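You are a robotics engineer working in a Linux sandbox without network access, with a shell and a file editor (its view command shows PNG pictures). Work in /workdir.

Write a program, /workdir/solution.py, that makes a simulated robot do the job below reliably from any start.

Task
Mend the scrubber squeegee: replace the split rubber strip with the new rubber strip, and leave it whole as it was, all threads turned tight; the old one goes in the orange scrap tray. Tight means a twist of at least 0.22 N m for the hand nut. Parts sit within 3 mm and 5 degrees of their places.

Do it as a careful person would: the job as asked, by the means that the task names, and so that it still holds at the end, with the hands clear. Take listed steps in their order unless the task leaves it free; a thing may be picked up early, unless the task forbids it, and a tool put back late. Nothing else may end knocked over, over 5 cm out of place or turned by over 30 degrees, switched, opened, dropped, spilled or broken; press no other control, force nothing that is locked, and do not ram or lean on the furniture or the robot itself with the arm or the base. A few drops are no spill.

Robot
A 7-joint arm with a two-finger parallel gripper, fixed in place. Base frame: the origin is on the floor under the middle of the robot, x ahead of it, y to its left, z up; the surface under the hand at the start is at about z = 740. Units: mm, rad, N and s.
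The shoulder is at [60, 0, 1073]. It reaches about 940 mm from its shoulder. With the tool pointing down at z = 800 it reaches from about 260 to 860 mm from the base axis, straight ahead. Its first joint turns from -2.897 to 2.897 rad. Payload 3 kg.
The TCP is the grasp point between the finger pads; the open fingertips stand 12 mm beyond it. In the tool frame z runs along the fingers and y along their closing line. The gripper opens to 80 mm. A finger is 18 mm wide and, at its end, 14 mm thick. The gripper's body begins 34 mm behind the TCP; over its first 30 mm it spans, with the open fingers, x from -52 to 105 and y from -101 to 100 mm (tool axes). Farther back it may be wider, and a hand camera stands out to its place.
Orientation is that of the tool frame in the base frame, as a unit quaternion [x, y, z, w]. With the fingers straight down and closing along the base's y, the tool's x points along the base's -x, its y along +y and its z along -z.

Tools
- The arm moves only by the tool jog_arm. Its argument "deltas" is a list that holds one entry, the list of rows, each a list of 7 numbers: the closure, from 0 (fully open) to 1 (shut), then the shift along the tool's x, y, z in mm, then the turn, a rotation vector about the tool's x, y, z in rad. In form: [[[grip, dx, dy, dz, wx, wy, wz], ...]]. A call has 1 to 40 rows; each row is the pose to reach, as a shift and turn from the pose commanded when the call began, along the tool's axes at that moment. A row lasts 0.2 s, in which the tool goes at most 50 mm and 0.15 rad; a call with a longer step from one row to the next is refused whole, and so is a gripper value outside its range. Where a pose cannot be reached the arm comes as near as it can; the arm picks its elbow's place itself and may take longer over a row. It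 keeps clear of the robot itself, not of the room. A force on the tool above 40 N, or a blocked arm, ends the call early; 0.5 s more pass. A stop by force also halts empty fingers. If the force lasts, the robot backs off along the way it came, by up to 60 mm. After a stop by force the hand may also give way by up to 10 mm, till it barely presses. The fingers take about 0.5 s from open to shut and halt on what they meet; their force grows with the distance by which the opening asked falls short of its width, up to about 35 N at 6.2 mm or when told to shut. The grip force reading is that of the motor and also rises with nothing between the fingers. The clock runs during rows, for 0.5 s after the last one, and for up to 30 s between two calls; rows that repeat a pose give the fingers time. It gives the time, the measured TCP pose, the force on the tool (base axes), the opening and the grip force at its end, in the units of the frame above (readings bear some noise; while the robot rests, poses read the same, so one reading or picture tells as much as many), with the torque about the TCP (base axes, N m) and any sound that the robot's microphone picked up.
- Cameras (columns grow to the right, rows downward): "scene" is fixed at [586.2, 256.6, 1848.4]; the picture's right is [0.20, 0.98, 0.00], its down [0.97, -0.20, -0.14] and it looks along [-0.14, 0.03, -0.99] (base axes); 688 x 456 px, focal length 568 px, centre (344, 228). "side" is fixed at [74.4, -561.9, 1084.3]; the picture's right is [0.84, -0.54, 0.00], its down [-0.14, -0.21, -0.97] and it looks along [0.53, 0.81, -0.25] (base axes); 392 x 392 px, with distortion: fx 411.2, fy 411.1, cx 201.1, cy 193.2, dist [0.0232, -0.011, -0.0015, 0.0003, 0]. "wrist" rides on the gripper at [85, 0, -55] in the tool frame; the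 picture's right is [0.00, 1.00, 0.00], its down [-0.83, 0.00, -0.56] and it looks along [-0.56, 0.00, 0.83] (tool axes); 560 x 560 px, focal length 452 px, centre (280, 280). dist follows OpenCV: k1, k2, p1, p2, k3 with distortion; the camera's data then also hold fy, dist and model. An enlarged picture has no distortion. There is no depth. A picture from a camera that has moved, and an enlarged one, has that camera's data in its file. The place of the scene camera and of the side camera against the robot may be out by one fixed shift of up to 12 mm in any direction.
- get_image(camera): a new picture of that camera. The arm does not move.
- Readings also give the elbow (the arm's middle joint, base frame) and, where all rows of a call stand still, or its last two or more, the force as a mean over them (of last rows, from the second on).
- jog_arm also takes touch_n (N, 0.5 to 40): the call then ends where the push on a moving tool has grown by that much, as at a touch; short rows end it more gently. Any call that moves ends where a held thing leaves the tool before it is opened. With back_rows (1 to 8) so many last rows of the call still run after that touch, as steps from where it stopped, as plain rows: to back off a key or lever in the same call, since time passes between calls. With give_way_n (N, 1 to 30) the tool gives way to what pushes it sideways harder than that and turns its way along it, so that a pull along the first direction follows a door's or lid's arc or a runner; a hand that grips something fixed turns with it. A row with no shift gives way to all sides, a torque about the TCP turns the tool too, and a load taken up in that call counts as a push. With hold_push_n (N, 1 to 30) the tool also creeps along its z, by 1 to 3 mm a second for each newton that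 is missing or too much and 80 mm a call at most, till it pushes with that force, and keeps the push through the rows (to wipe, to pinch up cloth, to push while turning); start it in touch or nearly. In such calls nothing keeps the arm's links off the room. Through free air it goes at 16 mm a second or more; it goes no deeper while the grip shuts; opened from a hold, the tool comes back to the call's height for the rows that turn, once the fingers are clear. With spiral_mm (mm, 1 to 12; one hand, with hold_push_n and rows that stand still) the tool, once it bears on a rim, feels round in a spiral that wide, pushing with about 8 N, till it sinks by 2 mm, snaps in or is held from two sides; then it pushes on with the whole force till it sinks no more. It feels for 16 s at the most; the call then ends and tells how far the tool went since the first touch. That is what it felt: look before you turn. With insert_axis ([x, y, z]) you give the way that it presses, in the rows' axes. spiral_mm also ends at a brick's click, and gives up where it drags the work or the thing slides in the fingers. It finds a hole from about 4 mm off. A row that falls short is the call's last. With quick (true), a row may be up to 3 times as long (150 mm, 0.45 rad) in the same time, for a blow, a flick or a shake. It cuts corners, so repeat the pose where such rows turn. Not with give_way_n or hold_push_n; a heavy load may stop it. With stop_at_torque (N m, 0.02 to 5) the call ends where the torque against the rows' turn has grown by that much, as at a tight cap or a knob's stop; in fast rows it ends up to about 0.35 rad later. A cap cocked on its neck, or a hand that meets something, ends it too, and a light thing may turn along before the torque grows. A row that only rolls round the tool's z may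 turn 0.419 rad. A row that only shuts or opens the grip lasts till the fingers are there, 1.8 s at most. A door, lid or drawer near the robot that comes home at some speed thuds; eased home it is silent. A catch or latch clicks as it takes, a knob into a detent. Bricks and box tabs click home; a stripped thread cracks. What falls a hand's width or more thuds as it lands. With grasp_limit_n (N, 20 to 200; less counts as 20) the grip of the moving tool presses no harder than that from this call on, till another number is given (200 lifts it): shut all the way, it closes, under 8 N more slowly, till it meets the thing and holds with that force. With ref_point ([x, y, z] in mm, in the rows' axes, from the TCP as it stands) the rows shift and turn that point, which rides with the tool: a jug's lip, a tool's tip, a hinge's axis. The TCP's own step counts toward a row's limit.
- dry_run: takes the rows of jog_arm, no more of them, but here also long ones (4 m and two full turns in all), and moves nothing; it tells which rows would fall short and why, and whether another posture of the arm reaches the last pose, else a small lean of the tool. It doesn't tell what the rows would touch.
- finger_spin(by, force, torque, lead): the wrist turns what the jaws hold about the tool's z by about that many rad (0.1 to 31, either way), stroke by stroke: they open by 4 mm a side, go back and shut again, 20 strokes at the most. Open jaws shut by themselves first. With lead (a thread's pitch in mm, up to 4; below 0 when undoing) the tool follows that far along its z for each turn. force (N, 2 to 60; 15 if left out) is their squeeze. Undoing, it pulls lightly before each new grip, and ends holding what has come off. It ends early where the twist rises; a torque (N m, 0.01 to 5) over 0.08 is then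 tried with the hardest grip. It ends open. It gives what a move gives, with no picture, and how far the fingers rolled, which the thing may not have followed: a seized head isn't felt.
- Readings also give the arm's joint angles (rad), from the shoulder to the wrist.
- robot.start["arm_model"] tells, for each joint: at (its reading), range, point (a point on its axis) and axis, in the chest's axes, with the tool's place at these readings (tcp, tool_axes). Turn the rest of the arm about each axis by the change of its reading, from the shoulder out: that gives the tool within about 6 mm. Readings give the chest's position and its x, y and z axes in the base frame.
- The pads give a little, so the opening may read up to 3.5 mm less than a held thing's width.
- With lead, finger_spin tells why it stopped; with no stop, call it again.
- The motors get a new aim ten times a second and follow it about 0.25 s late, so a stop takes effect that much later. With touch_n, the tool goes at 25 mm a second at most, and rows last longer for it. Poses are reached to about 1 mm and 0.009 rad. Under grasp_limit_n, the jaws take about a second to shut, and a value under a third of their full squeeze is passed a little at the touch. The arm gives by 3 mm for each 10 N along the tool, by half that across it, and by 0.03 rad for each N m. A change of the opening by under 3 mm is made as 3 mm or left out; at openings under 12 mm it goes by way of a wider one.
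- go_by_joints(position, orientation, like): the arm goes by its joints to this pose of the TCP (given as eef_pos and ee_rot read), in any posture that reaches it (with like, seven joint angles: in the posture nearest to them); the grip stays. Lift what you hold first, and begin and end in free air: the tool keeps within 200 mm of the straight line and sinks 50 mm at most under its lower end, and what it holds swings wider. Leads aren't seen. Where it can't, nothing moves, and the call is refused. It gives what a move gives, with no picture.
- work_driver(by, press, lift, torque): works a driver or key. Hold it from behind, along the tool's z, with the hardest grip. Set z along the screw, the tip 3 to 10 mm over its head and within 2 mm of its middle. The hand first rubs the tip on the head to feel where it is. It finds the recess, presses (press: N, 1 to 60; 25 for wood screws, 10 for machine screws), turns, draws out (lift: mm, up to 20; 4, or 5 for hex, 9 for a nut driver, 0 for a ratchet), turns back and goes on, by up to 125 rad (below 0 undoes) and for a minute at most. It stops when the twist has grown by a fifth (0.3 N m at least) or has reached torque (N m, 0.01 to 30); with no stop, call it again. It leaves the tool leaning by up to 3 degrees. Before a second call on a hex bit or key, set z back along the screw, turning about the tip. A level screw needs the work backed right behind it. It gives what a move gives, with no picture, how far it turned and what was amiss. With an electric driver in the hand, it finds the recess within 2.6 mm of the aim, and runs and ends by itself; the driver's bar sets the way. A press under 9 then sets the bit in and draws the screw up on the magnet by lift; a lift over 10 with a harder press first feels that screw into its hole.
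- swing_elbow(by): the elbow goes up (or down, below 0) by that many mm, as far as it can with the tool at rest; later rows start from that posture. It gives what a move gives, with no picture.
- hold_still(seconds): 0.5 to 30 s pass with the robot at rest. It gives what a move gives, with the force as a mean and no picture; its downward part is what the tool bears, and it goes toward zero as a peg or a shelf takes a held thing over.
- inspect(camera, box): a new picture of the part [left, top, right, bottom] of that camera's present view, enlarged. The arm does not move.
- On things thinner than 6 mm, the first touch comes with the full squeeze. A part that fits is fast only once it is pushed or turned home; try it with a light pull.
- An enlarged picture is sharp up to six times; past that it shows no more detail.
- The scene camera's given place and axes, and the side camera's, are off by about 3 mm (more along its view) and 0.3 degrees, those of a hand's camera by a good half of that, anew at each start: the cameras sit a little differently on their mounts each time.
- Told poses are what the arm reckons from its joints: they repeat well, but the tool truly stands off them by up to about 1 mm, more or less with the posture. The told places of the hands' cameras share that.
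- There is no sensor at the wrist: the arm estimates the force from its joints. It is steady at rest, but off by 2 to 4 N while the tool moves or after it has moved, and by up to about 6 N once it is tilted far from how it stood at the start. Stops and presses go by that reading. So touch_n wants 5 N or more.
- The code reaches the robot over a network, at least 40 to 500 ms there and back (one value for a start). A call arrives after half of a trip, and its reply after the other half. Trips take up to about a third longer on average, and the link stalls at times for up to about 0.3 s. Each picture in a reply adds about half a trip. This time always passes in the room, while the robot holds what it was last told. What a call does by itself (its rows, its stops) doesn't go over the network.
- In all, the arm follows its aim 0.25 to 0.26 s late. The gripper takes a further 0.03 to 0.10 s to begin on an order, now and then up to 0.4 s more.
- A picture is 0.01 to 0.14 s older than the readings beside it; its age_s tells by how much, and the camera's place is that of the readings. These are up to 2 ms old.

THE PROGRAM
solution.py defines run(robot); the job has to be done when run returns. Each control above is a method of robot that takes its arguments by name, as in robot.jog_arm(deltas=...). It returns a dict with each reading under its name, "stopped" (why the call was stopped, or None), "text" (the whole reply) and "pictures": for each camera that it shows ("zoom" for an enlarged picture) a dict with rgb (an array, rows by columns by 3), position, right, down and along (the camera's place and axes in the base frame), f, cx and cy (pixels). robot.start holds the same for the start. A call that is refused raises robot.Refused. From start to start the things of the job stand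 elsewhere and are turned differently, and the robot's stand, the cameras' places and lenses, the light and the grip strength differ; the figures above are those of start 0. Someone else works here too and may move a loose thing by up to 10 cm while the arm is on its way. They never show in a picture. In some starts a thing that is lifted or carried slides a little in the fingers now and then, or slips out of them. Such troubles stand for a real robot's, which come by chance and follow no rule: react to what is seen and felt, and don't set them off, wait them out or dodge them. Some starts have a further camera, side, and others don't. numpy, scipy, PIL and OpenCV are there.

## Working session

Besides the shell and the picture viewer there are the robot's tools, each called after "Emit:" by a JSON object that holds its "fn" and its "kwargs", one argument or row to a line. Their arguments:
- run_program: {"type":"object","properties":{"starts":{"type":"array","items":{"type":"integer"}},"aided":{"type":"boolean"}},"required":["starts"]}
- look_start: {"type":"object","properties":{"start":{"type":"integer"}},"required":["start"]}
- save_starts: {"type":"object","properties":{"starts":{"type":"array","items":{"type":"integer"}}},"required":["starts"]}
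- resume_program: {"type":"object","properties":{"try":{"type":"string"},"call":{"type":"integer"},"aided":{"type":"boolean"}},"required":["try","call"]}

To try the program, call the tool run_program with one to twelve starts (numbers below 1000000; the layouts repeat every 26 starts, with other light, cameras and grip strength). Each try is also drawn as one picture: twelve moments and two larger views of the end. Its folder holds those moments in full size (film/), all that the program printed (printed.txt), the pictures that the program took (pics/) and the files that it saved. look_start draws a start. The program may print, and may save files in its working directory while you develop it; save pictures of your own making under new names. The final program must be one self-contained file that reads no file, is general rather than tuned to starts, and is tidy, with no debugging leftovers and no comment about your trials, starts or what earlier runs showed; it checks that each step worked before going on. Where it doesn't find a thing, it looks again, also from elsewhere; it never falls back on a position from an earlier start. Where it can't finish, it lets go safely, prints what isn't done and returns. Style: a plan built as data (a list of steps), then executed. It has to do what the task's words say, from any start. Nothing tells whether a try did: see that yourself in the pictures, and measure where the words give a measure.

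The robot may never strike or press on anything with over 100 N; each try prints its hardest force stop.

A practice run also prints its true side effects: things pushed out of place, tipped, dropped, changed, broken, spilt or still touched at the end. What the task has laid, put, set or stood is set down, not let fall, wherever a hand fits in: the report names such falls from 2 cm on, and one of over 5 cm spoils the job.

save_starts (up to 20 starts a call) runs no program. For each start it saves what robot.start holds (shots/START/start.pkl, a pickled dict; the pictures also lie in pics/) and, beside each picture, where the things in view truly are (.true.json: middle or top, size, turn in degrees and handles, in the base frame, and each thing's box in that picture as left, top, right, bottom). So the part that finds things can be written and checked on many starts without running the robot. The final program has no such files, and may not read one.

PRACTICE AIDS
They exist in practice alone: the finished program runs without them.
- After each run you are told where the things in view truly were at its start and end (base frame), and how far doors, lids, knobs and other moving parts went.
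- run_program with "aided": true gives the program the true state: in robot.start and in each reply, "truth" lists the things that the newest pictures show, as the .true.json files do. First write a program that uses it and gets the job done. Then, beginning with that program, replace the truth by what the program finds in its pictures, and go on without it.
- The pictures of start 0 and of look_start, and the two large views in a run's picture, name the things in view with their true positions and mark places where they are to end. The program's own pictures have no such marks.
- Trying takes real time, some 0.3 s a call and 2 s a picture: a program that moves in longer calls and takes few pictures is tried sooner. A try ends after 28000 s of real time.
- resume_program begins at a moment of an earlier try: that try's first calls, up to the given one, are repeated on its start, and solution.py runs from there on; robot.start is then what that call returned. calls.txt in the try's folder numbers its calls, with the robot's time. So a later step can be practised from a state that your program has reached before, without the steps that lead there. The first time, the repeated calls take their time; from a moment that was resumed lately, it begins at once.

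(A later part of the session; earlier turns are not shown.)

Emit:
{"fn": "run_program", "kwargs": {
  "starts": [0,1,3,4,5,6,7,8],
  "aided": true
}}

```text
start 0: the program ran to its end; ended at 900 s after 500 calls; force stops 0; side effects: none; picture: runs/017_start0/film.png
truly, at the start (base frame, mm): scrubber squeegee middle [533.0, 234.0, 771.0], turned -86.0 degrees; new rubber strip middle [486.0, 626.0, 756.0], turned -177.0 degrees; clamp bar middle [519.0, 233.0, 786.0], turned -86.0 degrees; hand nut middle [512.0, 332.0, 799.0], turned -86.0 degrees; hand nut middle [526.0, 133.0, 799.0], turned -86.0 degrees; split rubber strip middle [511.0, 232.0, 778.0], turned -86.0 degrees; orange scrap tray top [524.0, -58.0, 744.0], turned -96.0 degrees
truly, at the end (base frame, mm): scrubber squeegee middle [532.0, 237.0, 771.0], turned -87.0 degrees; new rubber strip middle [511.0, 237.0, 778.0], turned -87.0 degrees; clamp bar middle [518.0, 237.0, 786.0], turned -87.0 degrees; hand nut middle [513.0, 336.0, 799.0], turned -78.0 degrees; hand nut middle [523.0, 136.0, 799.0], turned 94.0 degrees; split rubber strip middle [526.0, -57.0, 746.0], turned 174.0 degrees; orange scrap tray top [524.0, -58.0, 744.0], turned -96.0 degrees; scrap tray middle [524.0, -58.0, 755.0], turned -96.0 degrees
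The squeegee is mended.

start 1: the program ran to its end; ended at 866 s after 546 calls; force stops 0; side effects: none; picture: runs/017_start1/film.png
truly, at the start (base frame, mm): scrubber squeegee middle [461.0, -295.0, 771.0], turned -132.0 degrees; new rubber strip middle [658.0, -55.0, 756.0], turned 138.0 degrees; clamp bar middle [451.0, -286.0, 786.0], turned -132.0 degrees; hand nut middle [518.0, -211.0, 799.0], turned -132.0 degrees; hand nut middle [384.0, -360.0, 799.0], turned -132.0 degrees; split rubber strip middle [445.0, -281.0, 778.0], turned -132.0 degrees; orange scrap tray top [237.0, -491.0, 744.0], turned -136.0 degrees; scrap tray middle [237.0, -491.0, 755.0], turned -136.0 degrees
truly, at the end (base frame, mm): scrubber squeegee middle [460.0, -292.0, 771.0], turned -134.0 degrees; new rubber strip middle [444.0, -277.0, 778.0], turned -134.0 degrees; clamp bar middle [450.0, -283.0, 786.0], turned -134.0 degrees; hand nut middle [519.0, -210.0, 799.0], turned -171.0 degrees; hand nut middle [381.0, -354.0, 799.0], turned -150.0 degrees; split rubber strip middle [240.0, -488.0, 746.0], turned 135.0 degrees; orange scrap tray top [237.0, -492.0, 744.0], turned -136.0 degrees; scrap tray middle [237.0, -492.0, 755.0], turned -136.0 degrees
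The squeegee is mended.

start 3: the program ran to its end; ended at 389 s after 218 calls; force stops 0; side effects: none; picture: runs/017_start3/film.png
truly, at the start (base frame, mm): scrubber squeegee middle [219.0, 702.0, 771.0], turned -34.0 degrees; new rubber strip middle [3.0, 806.0, 756.0], turned -123.0 degrees; clamp bar middle [212.0, 690.0, 786.0], turned -34.0 degrees; hand nut middle [128.0, 746.0, 799.0], turned -34.0 degrees; hand nut middle [295.0, 635.0, 799.0], turned -34.0 degrees; split rubber strip middle [207.0, 684.0, 778.0], turned -34.0 degrees; orange scrap tray top [456.0, 509.0, 744.0], turned -38.0 degrees; scrap tray middle [456.0, 509.0, 755.0], turned -38.0 degrees
truly, at the end (base frame, mm): scrubber squeegee middle [218.0, 703.0, 771.0], turned -34.0 degrees; new rubber strip middle [3.0, 806.0, 756.0], turned -123.0 degrees; clamp bar middle [146.0, 582.0, 745.0], turned -23.0 degrees; hand nut middle [53.0, 696.0, 748.0], turned -12.0 degrees; hand nut middle [207.0, 491.0, 748.0], turned 169.0 degrees; split rubber strip middle [291.0, 543.0, 763.0], turned -44.0 degrees; orange scrap tray top [457.0, 509.0, 744.0], turned -38.0 degrees; scrap tray middle [457.0, 509.0, 755.0], turned -38.0 degrees; squeegee leaflet middle [364.0, 852.0, 873.0], turned -47.0 degrees; strip rest middle [3.0, 806.0, 747.0], turned -123.0 degrees
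gauge the cameras: it found no way there; nothing moved
take off the first hand nut: it found no way there; nothing moved
take off the second hand nut: it found no way there; nothing moved
take off the clamp bar: it found no way there; nothing moved
put the split strip in the scrap tray: it found no way there; nothing moved
put the split strip in the scrap tray: the part slipped out of the fingers
put the split strip in the scrap tray: the edges of the split strip are not where they should be
put the split strip in the scrap tray: the edges of the split strip are not where they should be
put the split strip in the scrap tray: the edges of the split strip are not where they should be
Not done: put the split strip in the scrap tray; lay the new strip on the studs; lay the clamp bar on the studs; screw the first hand nut on tight; screw the second hand nut on tight; stand clear

start 4: the program ran to its end; ended at 966 s after 510 calls; force stops 0; side effects: none; picture: runs/017_start4/film.png
truly, at the start (base frame, mm): scrubber squeegee middle [465.0, 328.0, 771.0], turned -106.0 degrees; new rubber strip middle [462.0, 553.0, 756.0], turned 162.0 degrees; clamp bar middle [452.0, 332.0, 786.0], turned -106.0 degrees; hand nut middle [479.0, 428.0, 799.0], turned -106.0 degrees; hand nut middle [425.0, 236.0, 799.0], turned -106.0 degrees; split rubber strip middle [445.0, 334.0, 778.0], turned -106.0 degrees; orange scrap tray top [556.0, -94.0, 744.0], turned -75.0 degrees
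truly, at the end (base frame, mm): scrubber squeegee middle [463.0, 329.0, 771.0], turned -106.0 degrees; new rubber strip middle [442.0, 335.0, 778.0], turned -107.0 degrees; clamp bar middle [449.0, 332.0, 786.0], turned -106.0 degrees; hand nut middle [478.0, 429.0, 799.0], turned -146.0 degrees; hand nut middle [422.0, 237.0, 799.0], turned -174.0 degrees; split rubber strip middle [556.0, -92.0, 746.0], turned -165.0 degrees; orange scrap tray top [556.0, -95.0, 744.0], turned -75.0 degrees; scrap tray middle [556.0, -95.0, 755.0], turned -75.0 degrees
The squeegee is mended.

start 5: the program ran to its end; ended at 521 s after 323 calls; force stops 0; side effects: clamp bar is still touched; picture: runs/017_start5/film.png
truly, at the start (base frame, mm): scrubber squeegee middle [163.0, 515.0, 771.0], turned -58.0 degrees; new rubber strip middle [-11.0, 771.0, 756.0], turned -148.0 degrees; clamp bar middle [151.0, 507.0, 786.0], turned -58.0 degrees; hand nut middle [99.0, 593.0, 799.0], turned -58.0 degrees; hand nut middle [204.0, 422.0, 799.0], turned -58.0 degrees; split rubber strip middle [145.0, 504.0, 778.0], turned -58.0 degrees; orange scrap tray top [425.0, 305.0, 744.0], turned -46.0 degrees
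truly, at the end (base frame, mm): scrubber squeegee middle [161.0, 516.0, 771.0], turned -58.0 degrees; new rubber strip middle [143.0, 504.0, 778.0], turned -58.0 degrees; clamp bar middle [60.0, 482.0, 812.0], turned -61.0 degrees; hand nut middle [-84.0, 591.0, 748.0], turned -35.0 degrees; hand nut middle [224.0, 298.0, 748.0], turned 5.0 degrees; split rubber strip middle [424.0, 306.0, 746.0], turned -136.0 degrees; orange scrap tray top [425.0, 305.0, 744.0], turned -46.0 degrees; squeegee leaflet middle [352.0, 670.0, 873.0], turned -48.0 degrees; strip rest middle [-12.0, 774.0, 747.0], turned -149.0 degrees; scrap tray middle [425.0, 305.0, 755.0], turned -46.0 degrees
lay the new strip on the studs: the new strip does not go over the studs
lay the clamp bar on the studs: the hole of the clamp bar is not where it should be
lay the clamp bar on the studs: the hole of the clamp bar is not where it should be
lay the clamp bar on the studs: the hole of the clamp bar is not where it should be
lay the clamp bar on the studs: the hole of the clamp bar is not where it should be
lay the clamp bar on the studs: the hole of the clamp bar is not where it should be
letting go: the hole of the clamp bar is not where it should be
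Not done: lay the clamp bar on the studs; screw the first hand nut on tight; screw the second hand nut on tight; stand clear

start 6: the program ran to its end; ended at 262 s after 145 calls; force stops 0; side effects: hand nut is still touched; picture: runs/017_start6/film.png
truly, at the start (base frame, mm): scrubber squeegee middle [246.0, 571.0, 771.0], turned -50.0 degrees; new rubber strip middle [35.0, 799.0, 756.0], turned -140.0 degrees; clamp bar middle [235.0, 562.0, 786.0], turned -50.0 degrees; hand nut middle [171.0, 638.0, 799.0], turned -50.0 degrees; hand nut middle [300.0, 485.0, 799.0], turned -50.0 degrees; split rubber strip middle [230.0, 557.0, 778.0], turned -50.0 degrees; orange scrap tray top [561.0, 382.0, 744.0], turned -45.0 degrees; scrap tray middle [561.0, 382.0, 755.0], turned -45.0 degrees; squeegee leaflet middle [408.0, 740.0, 873.0], turned -34.0 degrees
truly, at the end (base frame, mm): scrubber squeegee middle [243.0, 570.0, 771.0], turned -50.0 degrees; new rubber strip middle [35.0, 799.0, 756.0], turned -140.0 degrees; clamp bar middle [233.0, 561.0, 786.0], turned -50.0 degrees; hand nut middle [431.0, 491.0, 776.0], turned -7.0 degrees; hand nut middle [288.0, 370.0, 748.0], turned -27.0 degrees; split rubber strip middle [227.0, 556.0, 778.0], turned -50.0 degrees; orange scrap tray top [561.0, 382.0, 744.0], turned -45.0 degrees; scrap tray middle [561.0, 382.0, 755.0], turned -45.0 degrees; squeegee leaflet middle [408.0, 740.0, 873.0], turned -34.0 degrees
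gauge the cameras: it found no way there; nothing moved
take off the first hand nut: it found no way there; nothing moved
take off the second hand nut: it found no way there; nothing moved
take off the second hand nut: the nut is not where it should be
take off the second hand nut: the nut is not where it should be
take off the second hand nut: the nut is not where it should be
take off the second hand nut: the nut is not where it should be
letting go: the nut is not where it should be
Not done: take off the second hand nut; take off the clamp bar; put the split strip in the scrap tray; lay the new strip on the studs; lay the clamp bar on the studs; screw the first hand nut on tight; screw the second hand nut on tight; stand clear

start 7: the program ran to its end; ended at 912 s after 543 calls; force stops 0; side effects: none; picture: runs/017_start7/film.png
truly, at the start (base frame, mm): scrubber squeegee middle [277.0, 671.0, 771.0], turned -33.0 degrees; new rubber strip middle [9.0, 828.0, 756.0], turned -123.0 degrees; clamp bar middle [269.0, 659.0, 786.0], turned -33.0 degrees; hand nut middle [186.0, 714.0, 799.0], turned -33.0 degrees; hand nut middle [353.0, 605.0, 799.0], turned -33.0 degrees; split rubber strip middle [265.0, 653.0, 778.0], turned -33.0 degrees; orange scrap tray top [519.0, 409.0, 744.0], turned -47.0 degrees
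truly, at the end (base frame, mm): scrubber squeegee middle [273.0, 672.0, 771.0], turned -34.0 degrees; new rubber strip middle [260.0, 655.0, 778.0], turned -34.0 degrees; clamp bar middle [266.0, 661.0, 786.0], turned -34.0 degrees; hand nut middle [182.0, 717.0, 799.0], turned -66.0 degrees; hand nut middle [348.0, 605.0, 799.0], turned -37.0 degrees; split rubber strip middle [519.0, 411.0, 746.0], turned -137.0 degrees; orange scrap tray top [519.0, 409.0, 744.0], turned -47.0 degrees
The squeegee is mended.

start 8: the program ran to its end; ended at 1025 s after 666 calls; force stops 1, the hardest at 40 N; side effects: none; picture: runs/017_start8/film.png
truly, at the start (base frame, mm): scrubber squeegee middle [366.0, -167.0, 771.0], turned -138.0 degrees; new rubber strip middle [685.0, 70.0, 756.0], turned 136.0 degrees; clamp bar middle [356.0, -157.0, 786.0], turned -138.0 degrees; hand nut middle [430.0, -90.0, 799.0], turned -138.0 degrees; hand nut middle [282.0, -225.0, 799.0], turned -138.0 degrees; split rubber strip middle [351.0, -152.0, 778.0], turned -138.0 degrees; orange scrap tray top [234.0, -413.0, 744.0], turned -128.0 degrees; squeegee leaflet middle [672.0, -350.0, 873.0], turned -154.0 degrees; scrap tray middle [234.0, -413.0, 755.0], turned -128.0 degrees
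truly, at the end (base frame, mm): scrubber squeegee middle [365.0, -170.0, 771.0], turned -139.0 degrees; new rubber strip middle [352.0, -154.0, 778.0], turned -139.0 degrees; clamp bar middle [356.0, -160.0, 786.0], turned -139.0 degrees; hand nut middle [431.0, -94.0, 799.0], turned -168.0 degrees; hand nut middle [281.0, -226.0, 799.0], turned -150.0 degrees; split rubber strip middle [236.0, -415.0, 746.0], turned 143.0 degrees; orange scrap tray top [234.0, -413.0, 744.0], turned -128.0 degrees; scrap tray middle [234.0, -413.0, 755.0], turned -128.0 degrees
lay the clamp bar on the studs: the hole of the clamp bar is not where it should be
lay the clamp bar on the studs: the clamp bar does not go over the studs
screw the first hand nut on tight: the nut does not go onto its stud
screw the first hand nut on tight: the nut does not go onto its stud
screw the first hand nut on tight: the nut does not go onto its stud
The squeegee is mended.
```

```bash
cd /workdir && ls . src dev && wc -l src/* && cat build.sh && cat src/a_head.py src/b_see.py
```

```text
.:
__pycache__
build.sh
dev
pics
runs
shots
solution.py
src
start0
view

dev:
base0.py
base1.py
ed.py
exp1.py
exp10.py
exp11.py
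exp2.py
exp3.py
exp4.py
exp5.py
exp6.py
exp7.py
exp7lib.py
exp8.py
exp9.py
lg.sh
lib.py
log.txt
mont.py
t1.py
t10.py
t11.py
t12.py
t13.py
t14.py
t15.py
t16.py
t2.py
t3.py
t4.py
t5.py
t6.py
t7.py
t8.py
t9.py
tail.py
vis0.py

src:
a_head.py
b_see.py
c_fit.py
d_map.py
e_arm.py
f_job.py
   91 src/a_head.py
  125 src/b_see.py
  137 src/c_fit.py
  137 src/d_map.py
  123 src/e_arm.py
  505 src/f_job.py
 1118 total
#!/bin/bash
cd /workdir/src
if [ "$1" = final ]; then cat a_head.py b_see.py c_fit.py d_map.py e_arm.py f_job.py | grep -v '# DEV$' > ../solution.py
else cat a_head.py b_see.py c_fit.py d_map.py e_arm.py f_job.py ../dev/tail.py > ../solution.py; fi
python -m py_compile ../solution.py && wc -l ../solution.py
"""Replace the split rubber strip of a scrubber squeegee with the new one.

Units are mm, rad and N, in the robot's base frame. Each long thing has axes of its own: u along it
(its yaw) and v across it, towards the squeegee's back. Its place is the middle of the line through
its two holes, on its top face.
"""
from collections import namedtuple

import cv2
import numpy as np
from scipy.ndimage import gaussian_filter1d
from scipy.optimize import least_squares
from scipy.spatial.transform import Rotation

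Pose = namedtuple("Pose", "at yaw")
Patch = namedtuple("Patch", "colours sign z u0 u1 v0 v1")
Flat = namedtuple("Flat", "name colours front back thick seat")
Nut = namedtuple("Nut", "name colours u thick")
Hold = namedtuple("Hold", "thing offset axes source")
Step = namedtuple("Step", "name action args")

Z = np.array([0.0, 0.0, 1.0])
FLAT = np.array([1.0, 1.0, 0.0])
SHOULDER = np.array([60.0, 0.0, 1073.0])
TABLE_Z, REST_Z, TRAY_FLOOR_Z, TRAY_RIM_Z, BEAM_Z, STUD_Z = 740.0, 754.0, 744.0, 770.0, 776.0, 802.0
HALF_LENGTH, STUD_U, HOLE_RADIUS = 160.0, 100.0, 3.9
NUT_SEAT_Z, NUT_FREE_Z, THREAD_PITCH = 808.0, 814.0, 1.0

GREY, RED, YELLOW, ORANGE, BROWN, DARK = range(6)
CHROMA = np.array([[0.0, 0.0], [1.1, 0.3], [0.23, 1.35], [0.6, 0.75], [0.42, 0.18]], np.float32)

OLD = Flat("split strip", (BROWN,), -30.0, 15.0, 5.0, BEAM_Z)
NEW = Flat("new strip", (RED,), -30.0, 15.0, 5.0, BEAM_Z)
BAR = Flat("clamp bar", (DARK,), -12.0, 12.0, 10.0, BEAM_Z + 5.0)
NUTS = (Nut("first hand nut", (YELLOW,), STUD_U, 17.0), Nut("second hand nut", (YELLOW,), -STUD_U, 17.0))
TRAY = Flat("scrap tray", (ORANGE, YELLOW), -55.0, 55.0, 30.0, TABLE_Z)


class Trouble(Exception):
    """A step did not go as it should."""


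# ---------------------------------------------------------------- geometry

def wrap(angle):
    return (angle + np.pi) % (2 * np.pi) - np.pi


def axes(yaw):
    c, s = np.cos(yaw), np.sin(yaw)
    return np.stack([c, s, 0 * c], -1), np.stack([-s, c, 0 * c], -1)


def bearing(vector):
    return np.arctan2(vector[..., 1], vector[..., 0])


def level(point, z):
    return point * FLAT + z * Z


def gap(a, b):
    return np.linalg.norm((a - b) * FLAT, axis=-1)


def spot(pose, along, across=0.0, z=None):
    u, v = axes(pose.yaw)
    point = pose.at + along * u + across * v
    return point if z is None else level(point, z)


def frame(yaw, pitch=0.0):
    return Rotation.from_euler("ZY", [yaw, pitch]).as_matrix()


def middle(flat):
    return (flat.front + flat.back) / 2


def extent(thing):
    """Half the length of a thing, and its front and back across it."""
    if thing in NUTS:
        return 15.0, -15.0, 15.0
    return 180.0 if thing is TRAY else HALF_LENGTH, thing.front, thing.back


def corners(pose, box, margin=0.0):
    u, front, back = np.add(box, [margin, -margin, margin])
    return np.array([spot(pose, *corner) for corner in ((-u, front), (u, front), (u, back), (-u, back))])



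# ---------------------------------------------------------------- pictures

CAMERA_AT = np.array([85.0, 0.0, -55.0])
CAMERA_AXES = np.array([[0.0, -125.0, -85.0], [1.0, 0.0, 0.0], [0.0, -85.0, 125.0]]) / [1, *[np.hypot(85, 125)] * 2]
FINGER_ROW = 0.72


class View:
    """A picture and its camera, corrected by a shift and a turn in the camera's own axes."""

    def __init__(self, picture, correction=np.zeros(6), on_hand=False):
        told = Rotation.from_matrix(np.column_stack([picture[k] for k in ("right", "down", "along")])).as_matrix()
        self.picture, self.on_hand = picture, on_hand
        self.rgb = picture["rgb"].astype(np.float32)
        self.at = np.array(picture["position"]) + told @ correction[:3]
        self.axes = told @ Rotation.from_rotvec(correction[3:]).as_matrix()
        self.f, self.centre = picture["f"], np.array([picture["cx"], picture["cy"]]) - 0.5
        self.tool_axes = told @ CAMERA_AXES.T
        self.tool_at = np.array(picture["position"]) - self.tool_axes @ CAMERA_AT

    def project(self, points):
        q = (points - self.at) @ self.axes
        return self.centre + self.f * q[..., :2] / q[..., 2:]

    def rays(self, pixels):
        return np.insert((pixels - self.centre) / self.f, 2, 1.0, axis=-1) @ self.axes.T

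    def on_plane(self, pixels, z):
        rays = self.rays(pixels)
        return self.at + rays * (z - self.at[2]) / rays[..., 2:]

    def from_above(self, layer, pose, half, cell):
        """A layer of the picture laid on the level plane through a pose; columns run along u, rows along v."""
        u, v = axes(pose.yaw)
        basis = np.column_stack([cell * u, cell * v, pose.at - half * cell * (u + v) - self.at])
        lens = np.array([[self.f, 0, self.centre[0]], [0, self.f, self.centre[1]], [0, 0, 1]])
        return cv2.warpPerspective(layer, lens @ self.axes.T @ basis, (2 * half + 1,) * 2,
                                   flags=cv2.INTER_LINEAR | cv2.WARP_INVERSE_MAP)

    def colours(self):
        """The colour class of each pixel, judged against the grey of the table."""
        r, g, b = np.moveaxis(np.log(cv2.GaussianBlur(self.rgb, (0, 0), 0.8) + 4), -1, 0)
        chroma, light = np.stack([r - g, g - b], -1), (r + g + b) / 3
        grey = (chroma[..., 0] < 0.22) & (chroma[..., 1] < 0.3)
        chroma -= np.median(chroma[grey], axis=0)
        classes = np.linalg.norm(chroma[..., None, :] - CHROMA, axis=-1).argmin(-1)
        classes[(classes == GREY) & (light < np.percentile(light[grey], 70) - 0.65)] = DARK
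        return classes

    def open_pixels(self):
        """1 where the fingers cannot be in the way."""
        mask = np.ones(self.rgb.shape[:2], np.float32)
        if self.on_hand:
            mask[int(FINGER_ROW * len(mask)):] = 0
        return mask

    def shadow(self, outlines):
        """1 where the picture shows what lies inside any of these outlines."""
        mask = np.zeros(self.rgb.shape[:2], np.float32)
        for points in outlines:
            cv2.fillConvexPoly(mask, np.rint(self.project(points)).astype(np.int32), 1)
        return mask


def outline(colours, z, u, v0, v1, rim=10.0):
    """Patches for a rectangle of some colours with other colours all round it."""
    return [Patch(colours, 1, z, -u, u, v0, v1),
            Patch(colours, -1, z, -u, u, v0 - rim, v0), Patch(colours, -1, z, -u, u, v1, v1 + rim),
            Patch(colours, -1, z, -u - 2 * rim, -u, v0, v1), Patch(colours, -1, z, u, u + 2 * rim, v0, v1)]


def model_of(thing, top):
    u, front, back = extent(thing)
    return outline(thing.colours, top - 6 if thing in NUTS else top, u, front, back, min((back - front) / 2, 20))


def squeegee_model(layers):
    """The squeegee with these flat parts on its studs, from the bottom up."""
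    hose = [Patch((DARK,), 1, 758, -12, 12, 22, 56)]
    if not layers:
        return hose + outline((DARK,), 746, 158, -30, -16)
    strip, top = layers[0], layers[0].seat + layers[0].thick
    if len(layers) == 1:
        return hose + model_of(strip, top)
    return (hose + outline(strip.colours, top, HALF_LENGTH, strip.front, BAR.front)
            + [Patch((DARK, YELLOW), 1, top + BAR.thick, -HALF_LENGTH, HALF_LENGTH, BAR.front, BAR.back)])


def locate(view, model, near, reach, swing, hidden=None, avoid=()):
    """Where a model of coloured patches fits a view best, and how well (1 at best).

    The search goes up to reach from the place of near and up to swing from its yaw.
    """
    classes, seen = view.colours(), view.open_pixels() * (1 if hidden is None else 1 - hidden)
    votes = {p.colours: np.where(np.isin(classes, p.colours), seen, -seen) for p in model}
    size = max(max(np.abs(p[3:])) for p in model)

    def sums(layers, pose, n, cell):
        pad = int(size / cell) + 2
        tables = {key: cv2.integral(view.from_above(layers[key[0]], Pose(level(pose.at, key[1]), pose.yaw), n + pad, cell))
                  for key in {(p.colours, p.z) for p in model}}
        for p in model:
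            u0, u1, v0, v1 = (slice(k, k + 2 * n + 1) for k in np.floor(np.array(p[3:]) / cell + pad + 1).astype(int))
            table = tables[p.colours, p.z]
            yield p.sign, cell ** 2 * (table[v1, u1] - table[v0, u1] - table[v1, u0] + table[v0, u0])

    def search(near, reach, swing, cell, step):
        n, turns, found = int(reach / cell), int(swing / step), []
        grid = cell * np.arange(-n, n + 1)
        for yaw in near.yaw + step * np.arange(-turns, turns + 1):
            score = sum(sign * total for sign, total in sums(votes, Pose(near.at, yaw), n, cell))
            u, v = axes(yaw)
            for point in avoid:
                score[np.hypot(grid - (point - near.at) @ u, grid[:, None] - (point - near.at) @ v) < 25] = -np.inf
            row, column = np.unravel_index(score.argmax(), score.shape)
            found.append((score.max(), Pose(near.at + grid[column] * u + grid[row] * v, yaw)))
        return max(found, key=lambda entry: entry[0])

    _, pose = search(near, reach, swing, 4.0, 0.05)
    score, pose = search(pose, 10, min(swing, 0.05), 1.0, 0.006)
    visible = sum(total.item() for _, total in sums(dict.fromkeys(votes, seen), pose, 0, 1.0))
    area = sum((p.u1 - p.u0) * (p.v1 - p.v0) for p in model)
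    return pose, score / max(visible, min(0.9 * area, 5000 if view.on_hand else np.inf))
```

```bash
cd /workdir && cat src/c_fit.py src/d_map.py src/e_arm.py
```

```text
# ---------------------------------------------------------------- close measurements

def sample(image, pixels):
    grid = pixels.reshape(-1, pixels.shape[-2], 2).astype(np.float32)
    values = cv2.remap(image, grid[..., 0], grid[..., 1], cv2.INTER_LINEAR)
    return values.reshape(pixels.shape[:-1] + image.shape[2:])


def arc(centre, radius, count=40, towards=0.0, span=2 * np.pi):
    """Points and tangents of a level arc."""
    outward, tangents = axes(towards + span * ((np.arange(count) + 0.5) / count - 0.5))
    return centre + radius * outward, tangents


def match(view, curves, reach):
    """The level shift that lays curves best on the edges of a view; None where none stands out."""
    points, tangents = (np.vstack(part) for part in zip(*curves))
    along = view.project(points + 0.01 * tangents) - view.project(points)
    along /= np.linalg.norm(along, axis=1, keepdims=True)
    scale = view.f / np.linalg.norm(points.mean(0) - view.at)
    shift = np.zeros(3)
    for step, n in ((0.3, int(reach / 0.3)), (0.04, 10)):
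        soft = cv2.GaussianBlur(np.sqrt(view.rgb), (0, 0), max(0.8, 0.7 * step * scale))
        shifts = shift + step * np.mgrid[-n:n + 1, -n:n + 1, 0:1].reshape(3, -1).T
        pixels = view.project(points + shifts[:, None])
        gx, gy = (sample(cv2.Scharr(soft, -1, *order, scale=1 / 32), pixels) for order in ((1, 0), (0, 1)))
        across = np.linalg.norm(gx * along[:, 1:] - gy * along[:, :1], axis=-1)
        lengthwise = np.linalg.norm(gx * along[:, :1] + gy * along[:, 1:], axis=-1)
        score = np.sqrt(np.maximum(across - lengthwise, 0)).mean(1)
        shift = shifts[score.argmax()]
        if step == 0.3:  # DEV
            match.last = (score.max(), score.max() / max(np.median(score), 1e-6))  # DEV
        if step == 0.3 and score.max() <= max(0.3, 3.5 * np.median(score)):
            return None
    return shift


def see_nut(view, guess, reach=6.0):
    """The middle of a nut's top, from the rings of its insert."""
    shift = match(view, [arc(guess, 4.75), arc(guess, 3.3)], reach)
    if shift is None:
        raise Trouble("the nut is not where it should be")
    return guess + shift


def see_stud(view, guess, foot_z, reach=12.0):
    """The middle of a stud's top, from its outline between its tip and its foot."""
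    away, length = bearing(guess - view.at), guess[2] - foot_z
    depths = np.arange(1.5, length, 0.8)[:, None]
    flanks = [(guess + side * axes(away)[1] - depths * Z, np.tile(Z, (len(depths), 1))) for side in (-3, 3)]
    ends = [arc(guess, 2.0, 20), arc(guess - Z, 3.0, 30, away, np.pi), arc(guess - length * Z, 3.0, 20, away + np.pi, np.pi)]
    shift = match(view, ends + flanks, reach)
    if shift is None:
        raise Trouble("the stud is not where it should be")
    return guess + shift


def cross_rays(sightings):
    """The point nearest to the rays of some (view, point) pairs."""
    rays = [(view.at, (point - view.at) / np.linalg.norm(point - view.at)) for view, point in sightings]
    normals = [np.eye(3) - np.outer(ray, ray) for _, ray in rays]
    return np.linalg.solve(sum(normals), sum(n @ start for n, (start, _) in zip(normals, rays)))


def long_edges(view, flat, origin, turn, slack):
    """Side and pixel of the first clear edge on each way outward from a flat part's middle line."""
    stations = np.arange(-150.0, 151.0, 2.0)
    stations = stations[np.abs(np.abs(stations) - STUD_U) > 8]
    outward = (flat.back - flat.front) / 2 + np.arange(-slack, slack, 0.1)
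    soft, free = cv2.GaussianBlur(np.sqrt(view.rgb), (0, 0), 0.8), view.open_pixels()
    found = []
    for side in (-1, 1):
        pixels = view.project(origin + stations[:, None, None] * turn[:, 0] + (middle(flat) + side * outward)[:, None] * turn[:, 1])
        pixels = pixels[(sample(free, pixels) > 0.99).all(1)]
        if not len(pixels):
            continue
        slopes = np.linalg.norm(gaussian_filter1d(sample(soft, pixels), 1.5, axis=1, order=1), axis=-1)
        for line, slope in zip(pixels, slopes):
            inner = slope[1:-1]
            peaks = np.flatnonzero((inner >= slope[:-2]) & (inner > slope[2:]) & (inner > max(0.02, 0.35 * slope.max())))
            if len(peaks):
                found.append((side, *line[peaks[0] + 1]))
    return np.array(found).reshape(-1, 3)


def see_edges(view, flat, origin, turn, slack=4.0):
    """Place and axes of a flat part from its two long edges, which leave open where it is lengthwise."""
    yaw, pitch = bearing(turn[:, 0]), -np.arcsin(turn[2, 0])
    for room in (slack, 2.5, 2.0):
        edges = long_edges(view, flat, origin, frame(yaw, pitch), room)
        sides, rays = edges[:, 0], view.rays(edges[:, 1:])
        wanted = np.where(sides < 0, flat.front, flat.back)

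        def moved(x):
            return origin + x[0] * axes(yaw)[1] + x[1] * Z, yaw + x[2] / 100, pitch + x[3] / 100

        def misfit(x):
            at, *angles = moved(x)
            eye, sight = (view.at - at) @ frame(*angles), rays @ frame(*angles)
            depth = np.where((eye[1] - wanted) * sides > 0, -flat.thick, 0)
            return np.r_[eye[1] + sight[:, 1] * (depth - eye[2]) / sight[:, 2] - wanted, 0.01 * x]

        x = least_squares(misfit, np.zeros(4), loss="soft_l1", f_scale=0.2).x
        x = least_squares(misfit, x, loss="cauchy", f_scale=0.1).x
        close = np.abs(misfit(x)[:-4]) < 0.35
        origin, yaw, pitch = moved(x)
    if min(close[sides == side].sum() for side in (-1, 1)) < 10:
        raise Trouble(f"the edges of the {flat.name} are not where they should be")
    return origin, frame(yaw, pitch)


def see_flat(view, flat, origin, turn):
    """Place and axes of a flat part, from its two long edges and the hole at its leading end."""
    origin, turn = see_edges(view, flat, origin, turn)
    hole = origin + STUD_U * turn[:, 0]
    lower_rim = arc(hole - flat.thick * Z, HOLE_RADIUS, 12, bearing(hole - view.at), 2.0)
    shift = match(view, [arc(hole, HOLE_RADIUS), lower_rim], 12.0)
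    if shift is None or abs(shift @ turn[:, 1]) > 1.2:
        raise Trouble(f"the hole of the {flat.name} is not where it should be")
    return origin + (shift @ turn[:, 0]) * turn[:, 0], turn


def fit_mount(sightings, nuts):
    """The hand camera's correction and the nuts' places, from (picture, pixel, nut) sightings."""
    units = np.array([2.0, 2.0, 2.0, 0.003, 0.003, 0.003])

    def misfit(x):
        tops = x[6:].reshape(-1, 3)
        misses = [(View(picture, x[:6] * units).on_plane(pixel, tops[k, 2]) - tops[k])[:2] for picture, pixel, k in sightings]
        return np.r_[np.ravel(misses) / 0.15, x[:6], tops[:, 2] - NUT_SEAT_Z]

    fit = least_squares(misfit, np.r_[np.zeros(6), np.ravel(nuts)])
    if np.abs(fit.fun[:2 * len(sightings)]).max() * 0.15 > 0.7:
        raise Trouble("the looks at the nuts do not agree")
    return fit.x[:6] * units, fit.x[6:].reshape(-1, 3)


# ---------------------------------------------------------------- room on the table

WRIST_REACH, ROLL_MIDDLE = 708.0, 1.25 * np.pi
SQUEEGEE_BOX = (HALF_LENGTH, -30.0, 58.0)
HAND = np.array([[0, -60, 52], [0, -30, 52], [0, 0, 52], [0, 30, 52], [0, 60, 52], [40, 0, 45], [70, 0, 42]], float)


def disc(size):
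    return cv2.getStructuringElement(cv2.MORPH_ELLIPSE, (size, size))


def discs_at(discs, at, yaw):
    """Middles of discs given as (u, v, radius), for many places and yaws at once."""
    u, v = axes(yaw)
    return at[..., None, :] + discs[:, :1] * u[..., None, :] + discs[:, 1:2] * v[..., None, :]


def load_discs(thing, lead):
    """Discs that cover a thing, gripped this far ahead of its middle, and the fingers beside it."""
    u, front, back = extent(thing)
    half = (back - front) / 2
    body = [[0, 0, 20]] if thing in NUTS else [[along - lead, 0, half + 3] for along in np.linspace(10 - u, u - 10, 13)]
    return np.array(body + [[0, side * (half + 17), 13] for side in (-1, 1)], float)


def wrist_distance(at, pointing=-Z):
    """How far the wrist is from the shoulder with the tool at a place and pointing some way."""
    flange = at - 207 * pointing - SHOULDER
    along = (flange * pointing).sum(-1)
    return np.hypot(along, np.sqrt((flange ** 2).sum(-1) - along ** 2) - 88)


def within_reach(at):
    while wrist_distance(at) > WRIST_REACH:
        at = at - 5 * axes(bearing(at - SHOULDER))[0]
    return at


def roll_middle(at):
    """The tool's heading at which its last joint is in the middle of its range."""
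    return bearing(at - SHOULDER) + ROLL_MIDDLE


def unwrap(heading, at):
    return roll_middle(at) + wrap(heading - roll_middle(at))


def shortfall(have, want):
    return np.maximum(want - have, 0) ** 2


class Table:
    """Clear top, tall things and edges of the table, from a scene view with the arm out of the way."""
    CELL, HALF = 4.0, 220

    def __init__(self, view, squeegee, low_things):
        self.pose = Pose(level(squeegee.at, TABLE_Z), squeegee.yaw)
        logs = np.log(cv2.GaussianBlur(view.rgb, (0, 0), 1.3) + 4)
        slope = np.hypot(*(cv2.Scharr(logs, -1, *order, scale=1 / 32) for order in ((1, 0), (0, 1)))).max(-1)
        plain = view.from_above((slope < 0.026).astype(np.float32), self.pose, self.HALF, self.CELL) > 0.9
        chroma = cv2.blur(np.diff(view.from_above(logs, self.pose, self.HALF, self.CELL)), (3, 3))
        beside = self.cover([(squeegee, SQUEEGEE_BOX)], 45) & plain
        plain &= np.linalg.norm(chroma - np.median(chroma[beside], axis=0), axis=-1) < 0.08
        _, regions = cv2.connectedComponents(cv2.morphologyEx(plain.astype(np.uint8), cv2.MORPH_OPEN, disc(7)), connectivity=4)
        clear = np.isin(regions, np.flatnonzero(np.bincount(regions[beside])[1:] > 20) + 1)
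        low = self.cover([(squeegee, SQUEEGEE_BOX), *low_things], 35)
        top = np.zeros(clear.shape, np.uint8)
        cv2.fillConvexPoly(top, cv2.convexHull(cv2.findNonZero((clear | self.cover(low_things, 0)).astype(np.uint8))), 1)
        tall = cv2.morphologyEx((~clear & ~low).astype(np.uint8), cv2.MORPH_OPEN, disc(9))
        tall[:self.HALF] = 0
        self.clear, self.top, self.headroom = (self.distances(mask) for mask in (clear, top, tall == 0))

    def cells(self, points):
        local = np.stack([(points - self.pose.at) @ axis for axis in axes(self.pose.yaw)], -1)
        return np.clip(np.rint(local / self.CELL) + self.HALF, 0, 2 * self.HALF).astype(np.int32)

    def cover(self, boxes, margin):
        mask = np.zeros((2 * self.HALF + 1,) * 2, np.uint8)
        for pose, box in boxes:
            cv2.fillConvexPoly(mask, self.cells(corners(pose, box, margin)), 1)
        return mask > 0

    def distances(self, mask):
        """The distance to a mask's border: above 0 inside it, below 0 outside."""
        inside, outside = (cv2.distanceTransform(m.astype(np.uint8), cv2.DIST_L2, 5) for m in (mask > 0, mask == 0))
        return self.CELL * (inside - outside)

    def room(self, field, discs, at, yaw):
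        cells = self.cells(discs_at(discs, at, yaw))
        return (field[cells[..., 1], cells[..., 0]] - discs[:, 2]).min(-1)

    def hand_cost(self, at, yaw, posts=()):
        """Grows where the hand, pointing down, nears tall things, posts or the ends of the arm's reach."""
        cost = shortfall(self.room(self.headroom, HAND, at, yaw), 15)
        middles = discs_at(HAND, at, yaw)
        for post in posts:
            cost = cost + 3 * shortfall((gap(middles, post) - HAND[:, 2]).min(-1), 28)
        cost = cost + 3 * shortfall(WRIST_REACH - wrist_distance(at), 5) + shortfall(gap(at, SHOULDER), 300)
        return cost + 3000 * shortfall(np.pi - np.abs(wrap(yaw - roll_middle(at))), 0.7)

    def free_spot(self, discs, source, posts, taken=()):
        """The best place and heading for the hand to set down what these discs cover."""
        grid = 12.0 * np.mgrid[-45:46, -30:26].reshape(2, -1).T
        places = level(self.pose.at + grid @ np.array(axes(self.pose.yaw)), TABLE_Z + 15)
        places = places[self.room(self.clear, np.zeros((1, 3)), places, np.zeros(len(places))) > 20]
        best = (np.inf, None)
        for turn in np.radians(np.arange(-180, 180, 10)):
            yaws = np.full(len(places), source.yaw + turn)
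            room = self.room(self.clear, discs, places, yaws)
            for point in taken:
                room = np.minimum(room, (gap(discs_at(discs, places, yaws), point) - discs[:, 2] - 25).min(-1))
            cost = (4 * shortfall(room, 12) + 0.2 * shortfall(self.room(self.top, discs, places, yaws), 50)
                    + self.hand_cost(places, yaws, posts) + 0.5 * shortfall(WRIST_REACH - wrist_distance(places), 45)
                    + gap(places, source.at) + 60 * abs(turn))
            cost[room < 0] = np.inf
            if len(cost) and cost.min() < best[0]:
                best = (cost.min(), Pose(places[cost.argmin()], source.yaw + turn))
        Table.last = best[0]  # DEV
        if best[0] > 2500:
            raise Trouble("there is no free spot on the table")
        return best[1]

    def half_way(self, discs, start, end):
        """A pose between two of the hand that keeps a carried thing over the table and off tall things."""
        first, last = unwrap(start.yaw, start.at), unwrap(end.yaw, end.at)
        grid = np.mgrid[-6:7, -6:7, 0:5].reshape(3, -1).T
        vias = (start.at + end.at) / 2 + 25.0 * grid * FLAT
        yaws = first + (last - first) * grid[:, 2] / 4
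        cost = gap(vias, start.at) + gap(vias, end.at) + 0.1 * gap(vias, (start.at + end.at) / 2) + 10 * np.abs(grid[:, 2] - 2)
        for at, yaw in ((start.at, first), (end.at, last)):
            for share in np.linspace(0.125, 1, 8):
                places, headings = at + share * (vias - at), yaw + share * (yaws - yaw)
                cost += 0.1 * (self.hand_cost(places, headings) + shortfall(self.room(self.headroom, discs, places, headings), 35))
                cost += 0.01 * shortfall(self.room(self.top, discs, places, headings), 10)
        return Pose(vias[cost.argmin()], yaws[cost.argmin()])



# ---------------------------------------------------------------- the arm

FINE_SHIFT, FINE_TURN = 1.0, 0.009
HOME_RADIUS, HOME_Z = 350.0, 1050.0
NUT_OPENING = 47.0


def upright(heading):
    """The tool's axes with the fingers pointing down and its x along a heading."""
    return frame(heading) * [1, -1, -1]


def heading_of(turn):
    return np.arctan2(turn[1, 0] + turn[0, 1], turn[0, 0] - turn[1, 1])


def rotation(vector):
    return Rotation.from_rotvec(vector).as_matrix()


def rotation_vector(turn):
    return Rotation.from_matrix(turn).as_rotvec()


class Arm:
    """Moves of the tool to poses in the base frame. The aim is the pose last commanded."""

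    def __init__(self, robot):
        self.robot, self.reading, self.closure = robot, robot.start, 0.0
        self.aim_at, self.aim_axes = self.at, self.axes
        self.loaded = False

    @property
    def at(self):
        return np.array(self.reading["eef_pos"], float)

    @property
    def axes(self):
        return Rotation.from_quat(self.reading["ee_rot"]).as_matrix()

    @property
    def width(self):
        return self.reading["grip_width"]

    @property
    def twist(self):
        return self.reading["ft_torque"][2]

    def jog(self, rows, **options):
        """Run rows; True where the touch that was asked for ended them."""
        rows = np.array(rows, float)
        self.reading, self.closure = self.robot.jog_arm(deltas=[rows.tolist()], **options), rows[-1, 0]
        stopped, short = self.reading["stopped"], any(key.startswith("out of reach") for key in self.reading)
        aim_at, aim_axes = self.aim_at + self.aim_axes @ rows[-1, 1:4], self.aim_axes @ rotation(rows[-1, 4:])
        shift, turn = self.at - aim_at, rotation_vector(self.axes @ aim_axes.T)
        trust = 1.0 if stopped or short else 0.25
        self.aim_at = aim_at + shift * np.where(np.abs(shift) > 1.1 * FINE_SHIFT, 1.0, trust)
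        self.aim_axes = rotation(turn * np.where(np.abs(turn) > FINE_TURN, 1.0, trust)) @ aim_axes
        if self.loaded and self.width < 15:
            self.loaded = False
            raise Trouble("the part slipped out of the fingers")
        if short:
            raise Trouble("a pose is out of reach")
        if stopped and "touch_n" not in options:
            raise Trouble(stopped)
        return bool(stopped)

    def go(self, at, turn=None, pace=None, **options):
        """Go straight to a pose, turning the way round that the wrist allows; True where a touch ended it."""
        turn = self.aim_axes if turn is None else turn
        pace = pace or (25.0 if self.loaded else 45.0)
        ends = []
        for place, tool in ((self.aim_at, self.aim_axes), (at, turn)):
            heading = unwrap(heading_of(tool), place)
            ends.append(np.r_[place, heading, rotation_vector(upright(heading).T @ tool)])
        way = ends[1] - ends[0]
        count = int(max(np.linalg.norm(way[:3]) / pace, np.linalg.norm(way[3:]) / 0.11)) + 1
        poses = np.linspace(*ends, count + 1)[1:]
        for part in np.array_split(poses, (count + 39) // 40):
            rows = [[self.closure, *(pose[:3] - self.aim_at) @ self.aim_axes,
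                     *rotation_vector(self.aim_axes.T @ upright(pose[3]) @ rotation(pose[4:]))] for pose in part]
            if self.jog(rows, **options):
                return True
        return False

    def sweep(self, azimuth, heading):
        """Go by the joints, elbow up, to a pose high over the table's edge in some direction from the shoulder."""
        at = level(SHOULDER + HOME_RADIUS * axes(azimuth)[0], HOME_Z)
        posture = [azimuth, -0.5, 0.0, 2.65, 0.0, 1.0, azimuth + np.pi - unwrap(heading, at)]
        self.reading = self.robot.go_by_joints(position=at.tolist(), like=[float(angle) for angle in posture],
                                               orientation=Rotation.from_matrix(upright(heading)).as_quat().tolist())
        self.aim_at, self.aim_axes = self.at, self.axes
        if self.reading["stopped"]:
            raise Trouble(self.reading["stopped"])

    def feel(self, rise, touch=7.0):
        """Go slowly up, or down below 0, till a touch; tell how far short of the whole way it stopped."""
        goal = self.aim_at + rise * Z
        return abs(self.at[2] - goal[2]) if self.go(goal, pace=2.0, touch_n=touch) else 0.0

    def open(self, width):
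        self.loaded = False
        self.jog([[1 - min(width, 80) / 80, 0, 0, 0, 0, 0, 0]])

    def shut(self, least, most):
        self.jog([[1, 0, 0, 0, 0, 0, 0]])
        if not least < self.width < most:
            raise Trouble(f"the fingers shut to {self.width} mm, which is not the part's width")

    def screw(self, angle):
        """Turn a nut in the grip, following its thread; above 0 tightens."""
        count = int(abs(angle) / 0.4) + 1
        shares = [*np.arange(1, count + 1) / count, 1.0]
        rise = THREAD_PITCH * angle / (2 * np.pi)
        shut = [[1, 0, 0, 0, 0, 0, 0]] if self.closure < 1 else []
        self.jog(shut + [[1, 0, 0, share * rise, 0, 0, share * angle] for share in shares])

    def swing(self, angle):
        """Let go of a nut and turn round it."""
        count = int(abs(angle) / 0.4) + 1
        self.jog([[1 - NUT_OPENING / 80, 0, 0, 0, 0, 0, share * angle] for share in [*np.arange(count + 1) / count, 1.0]])
```

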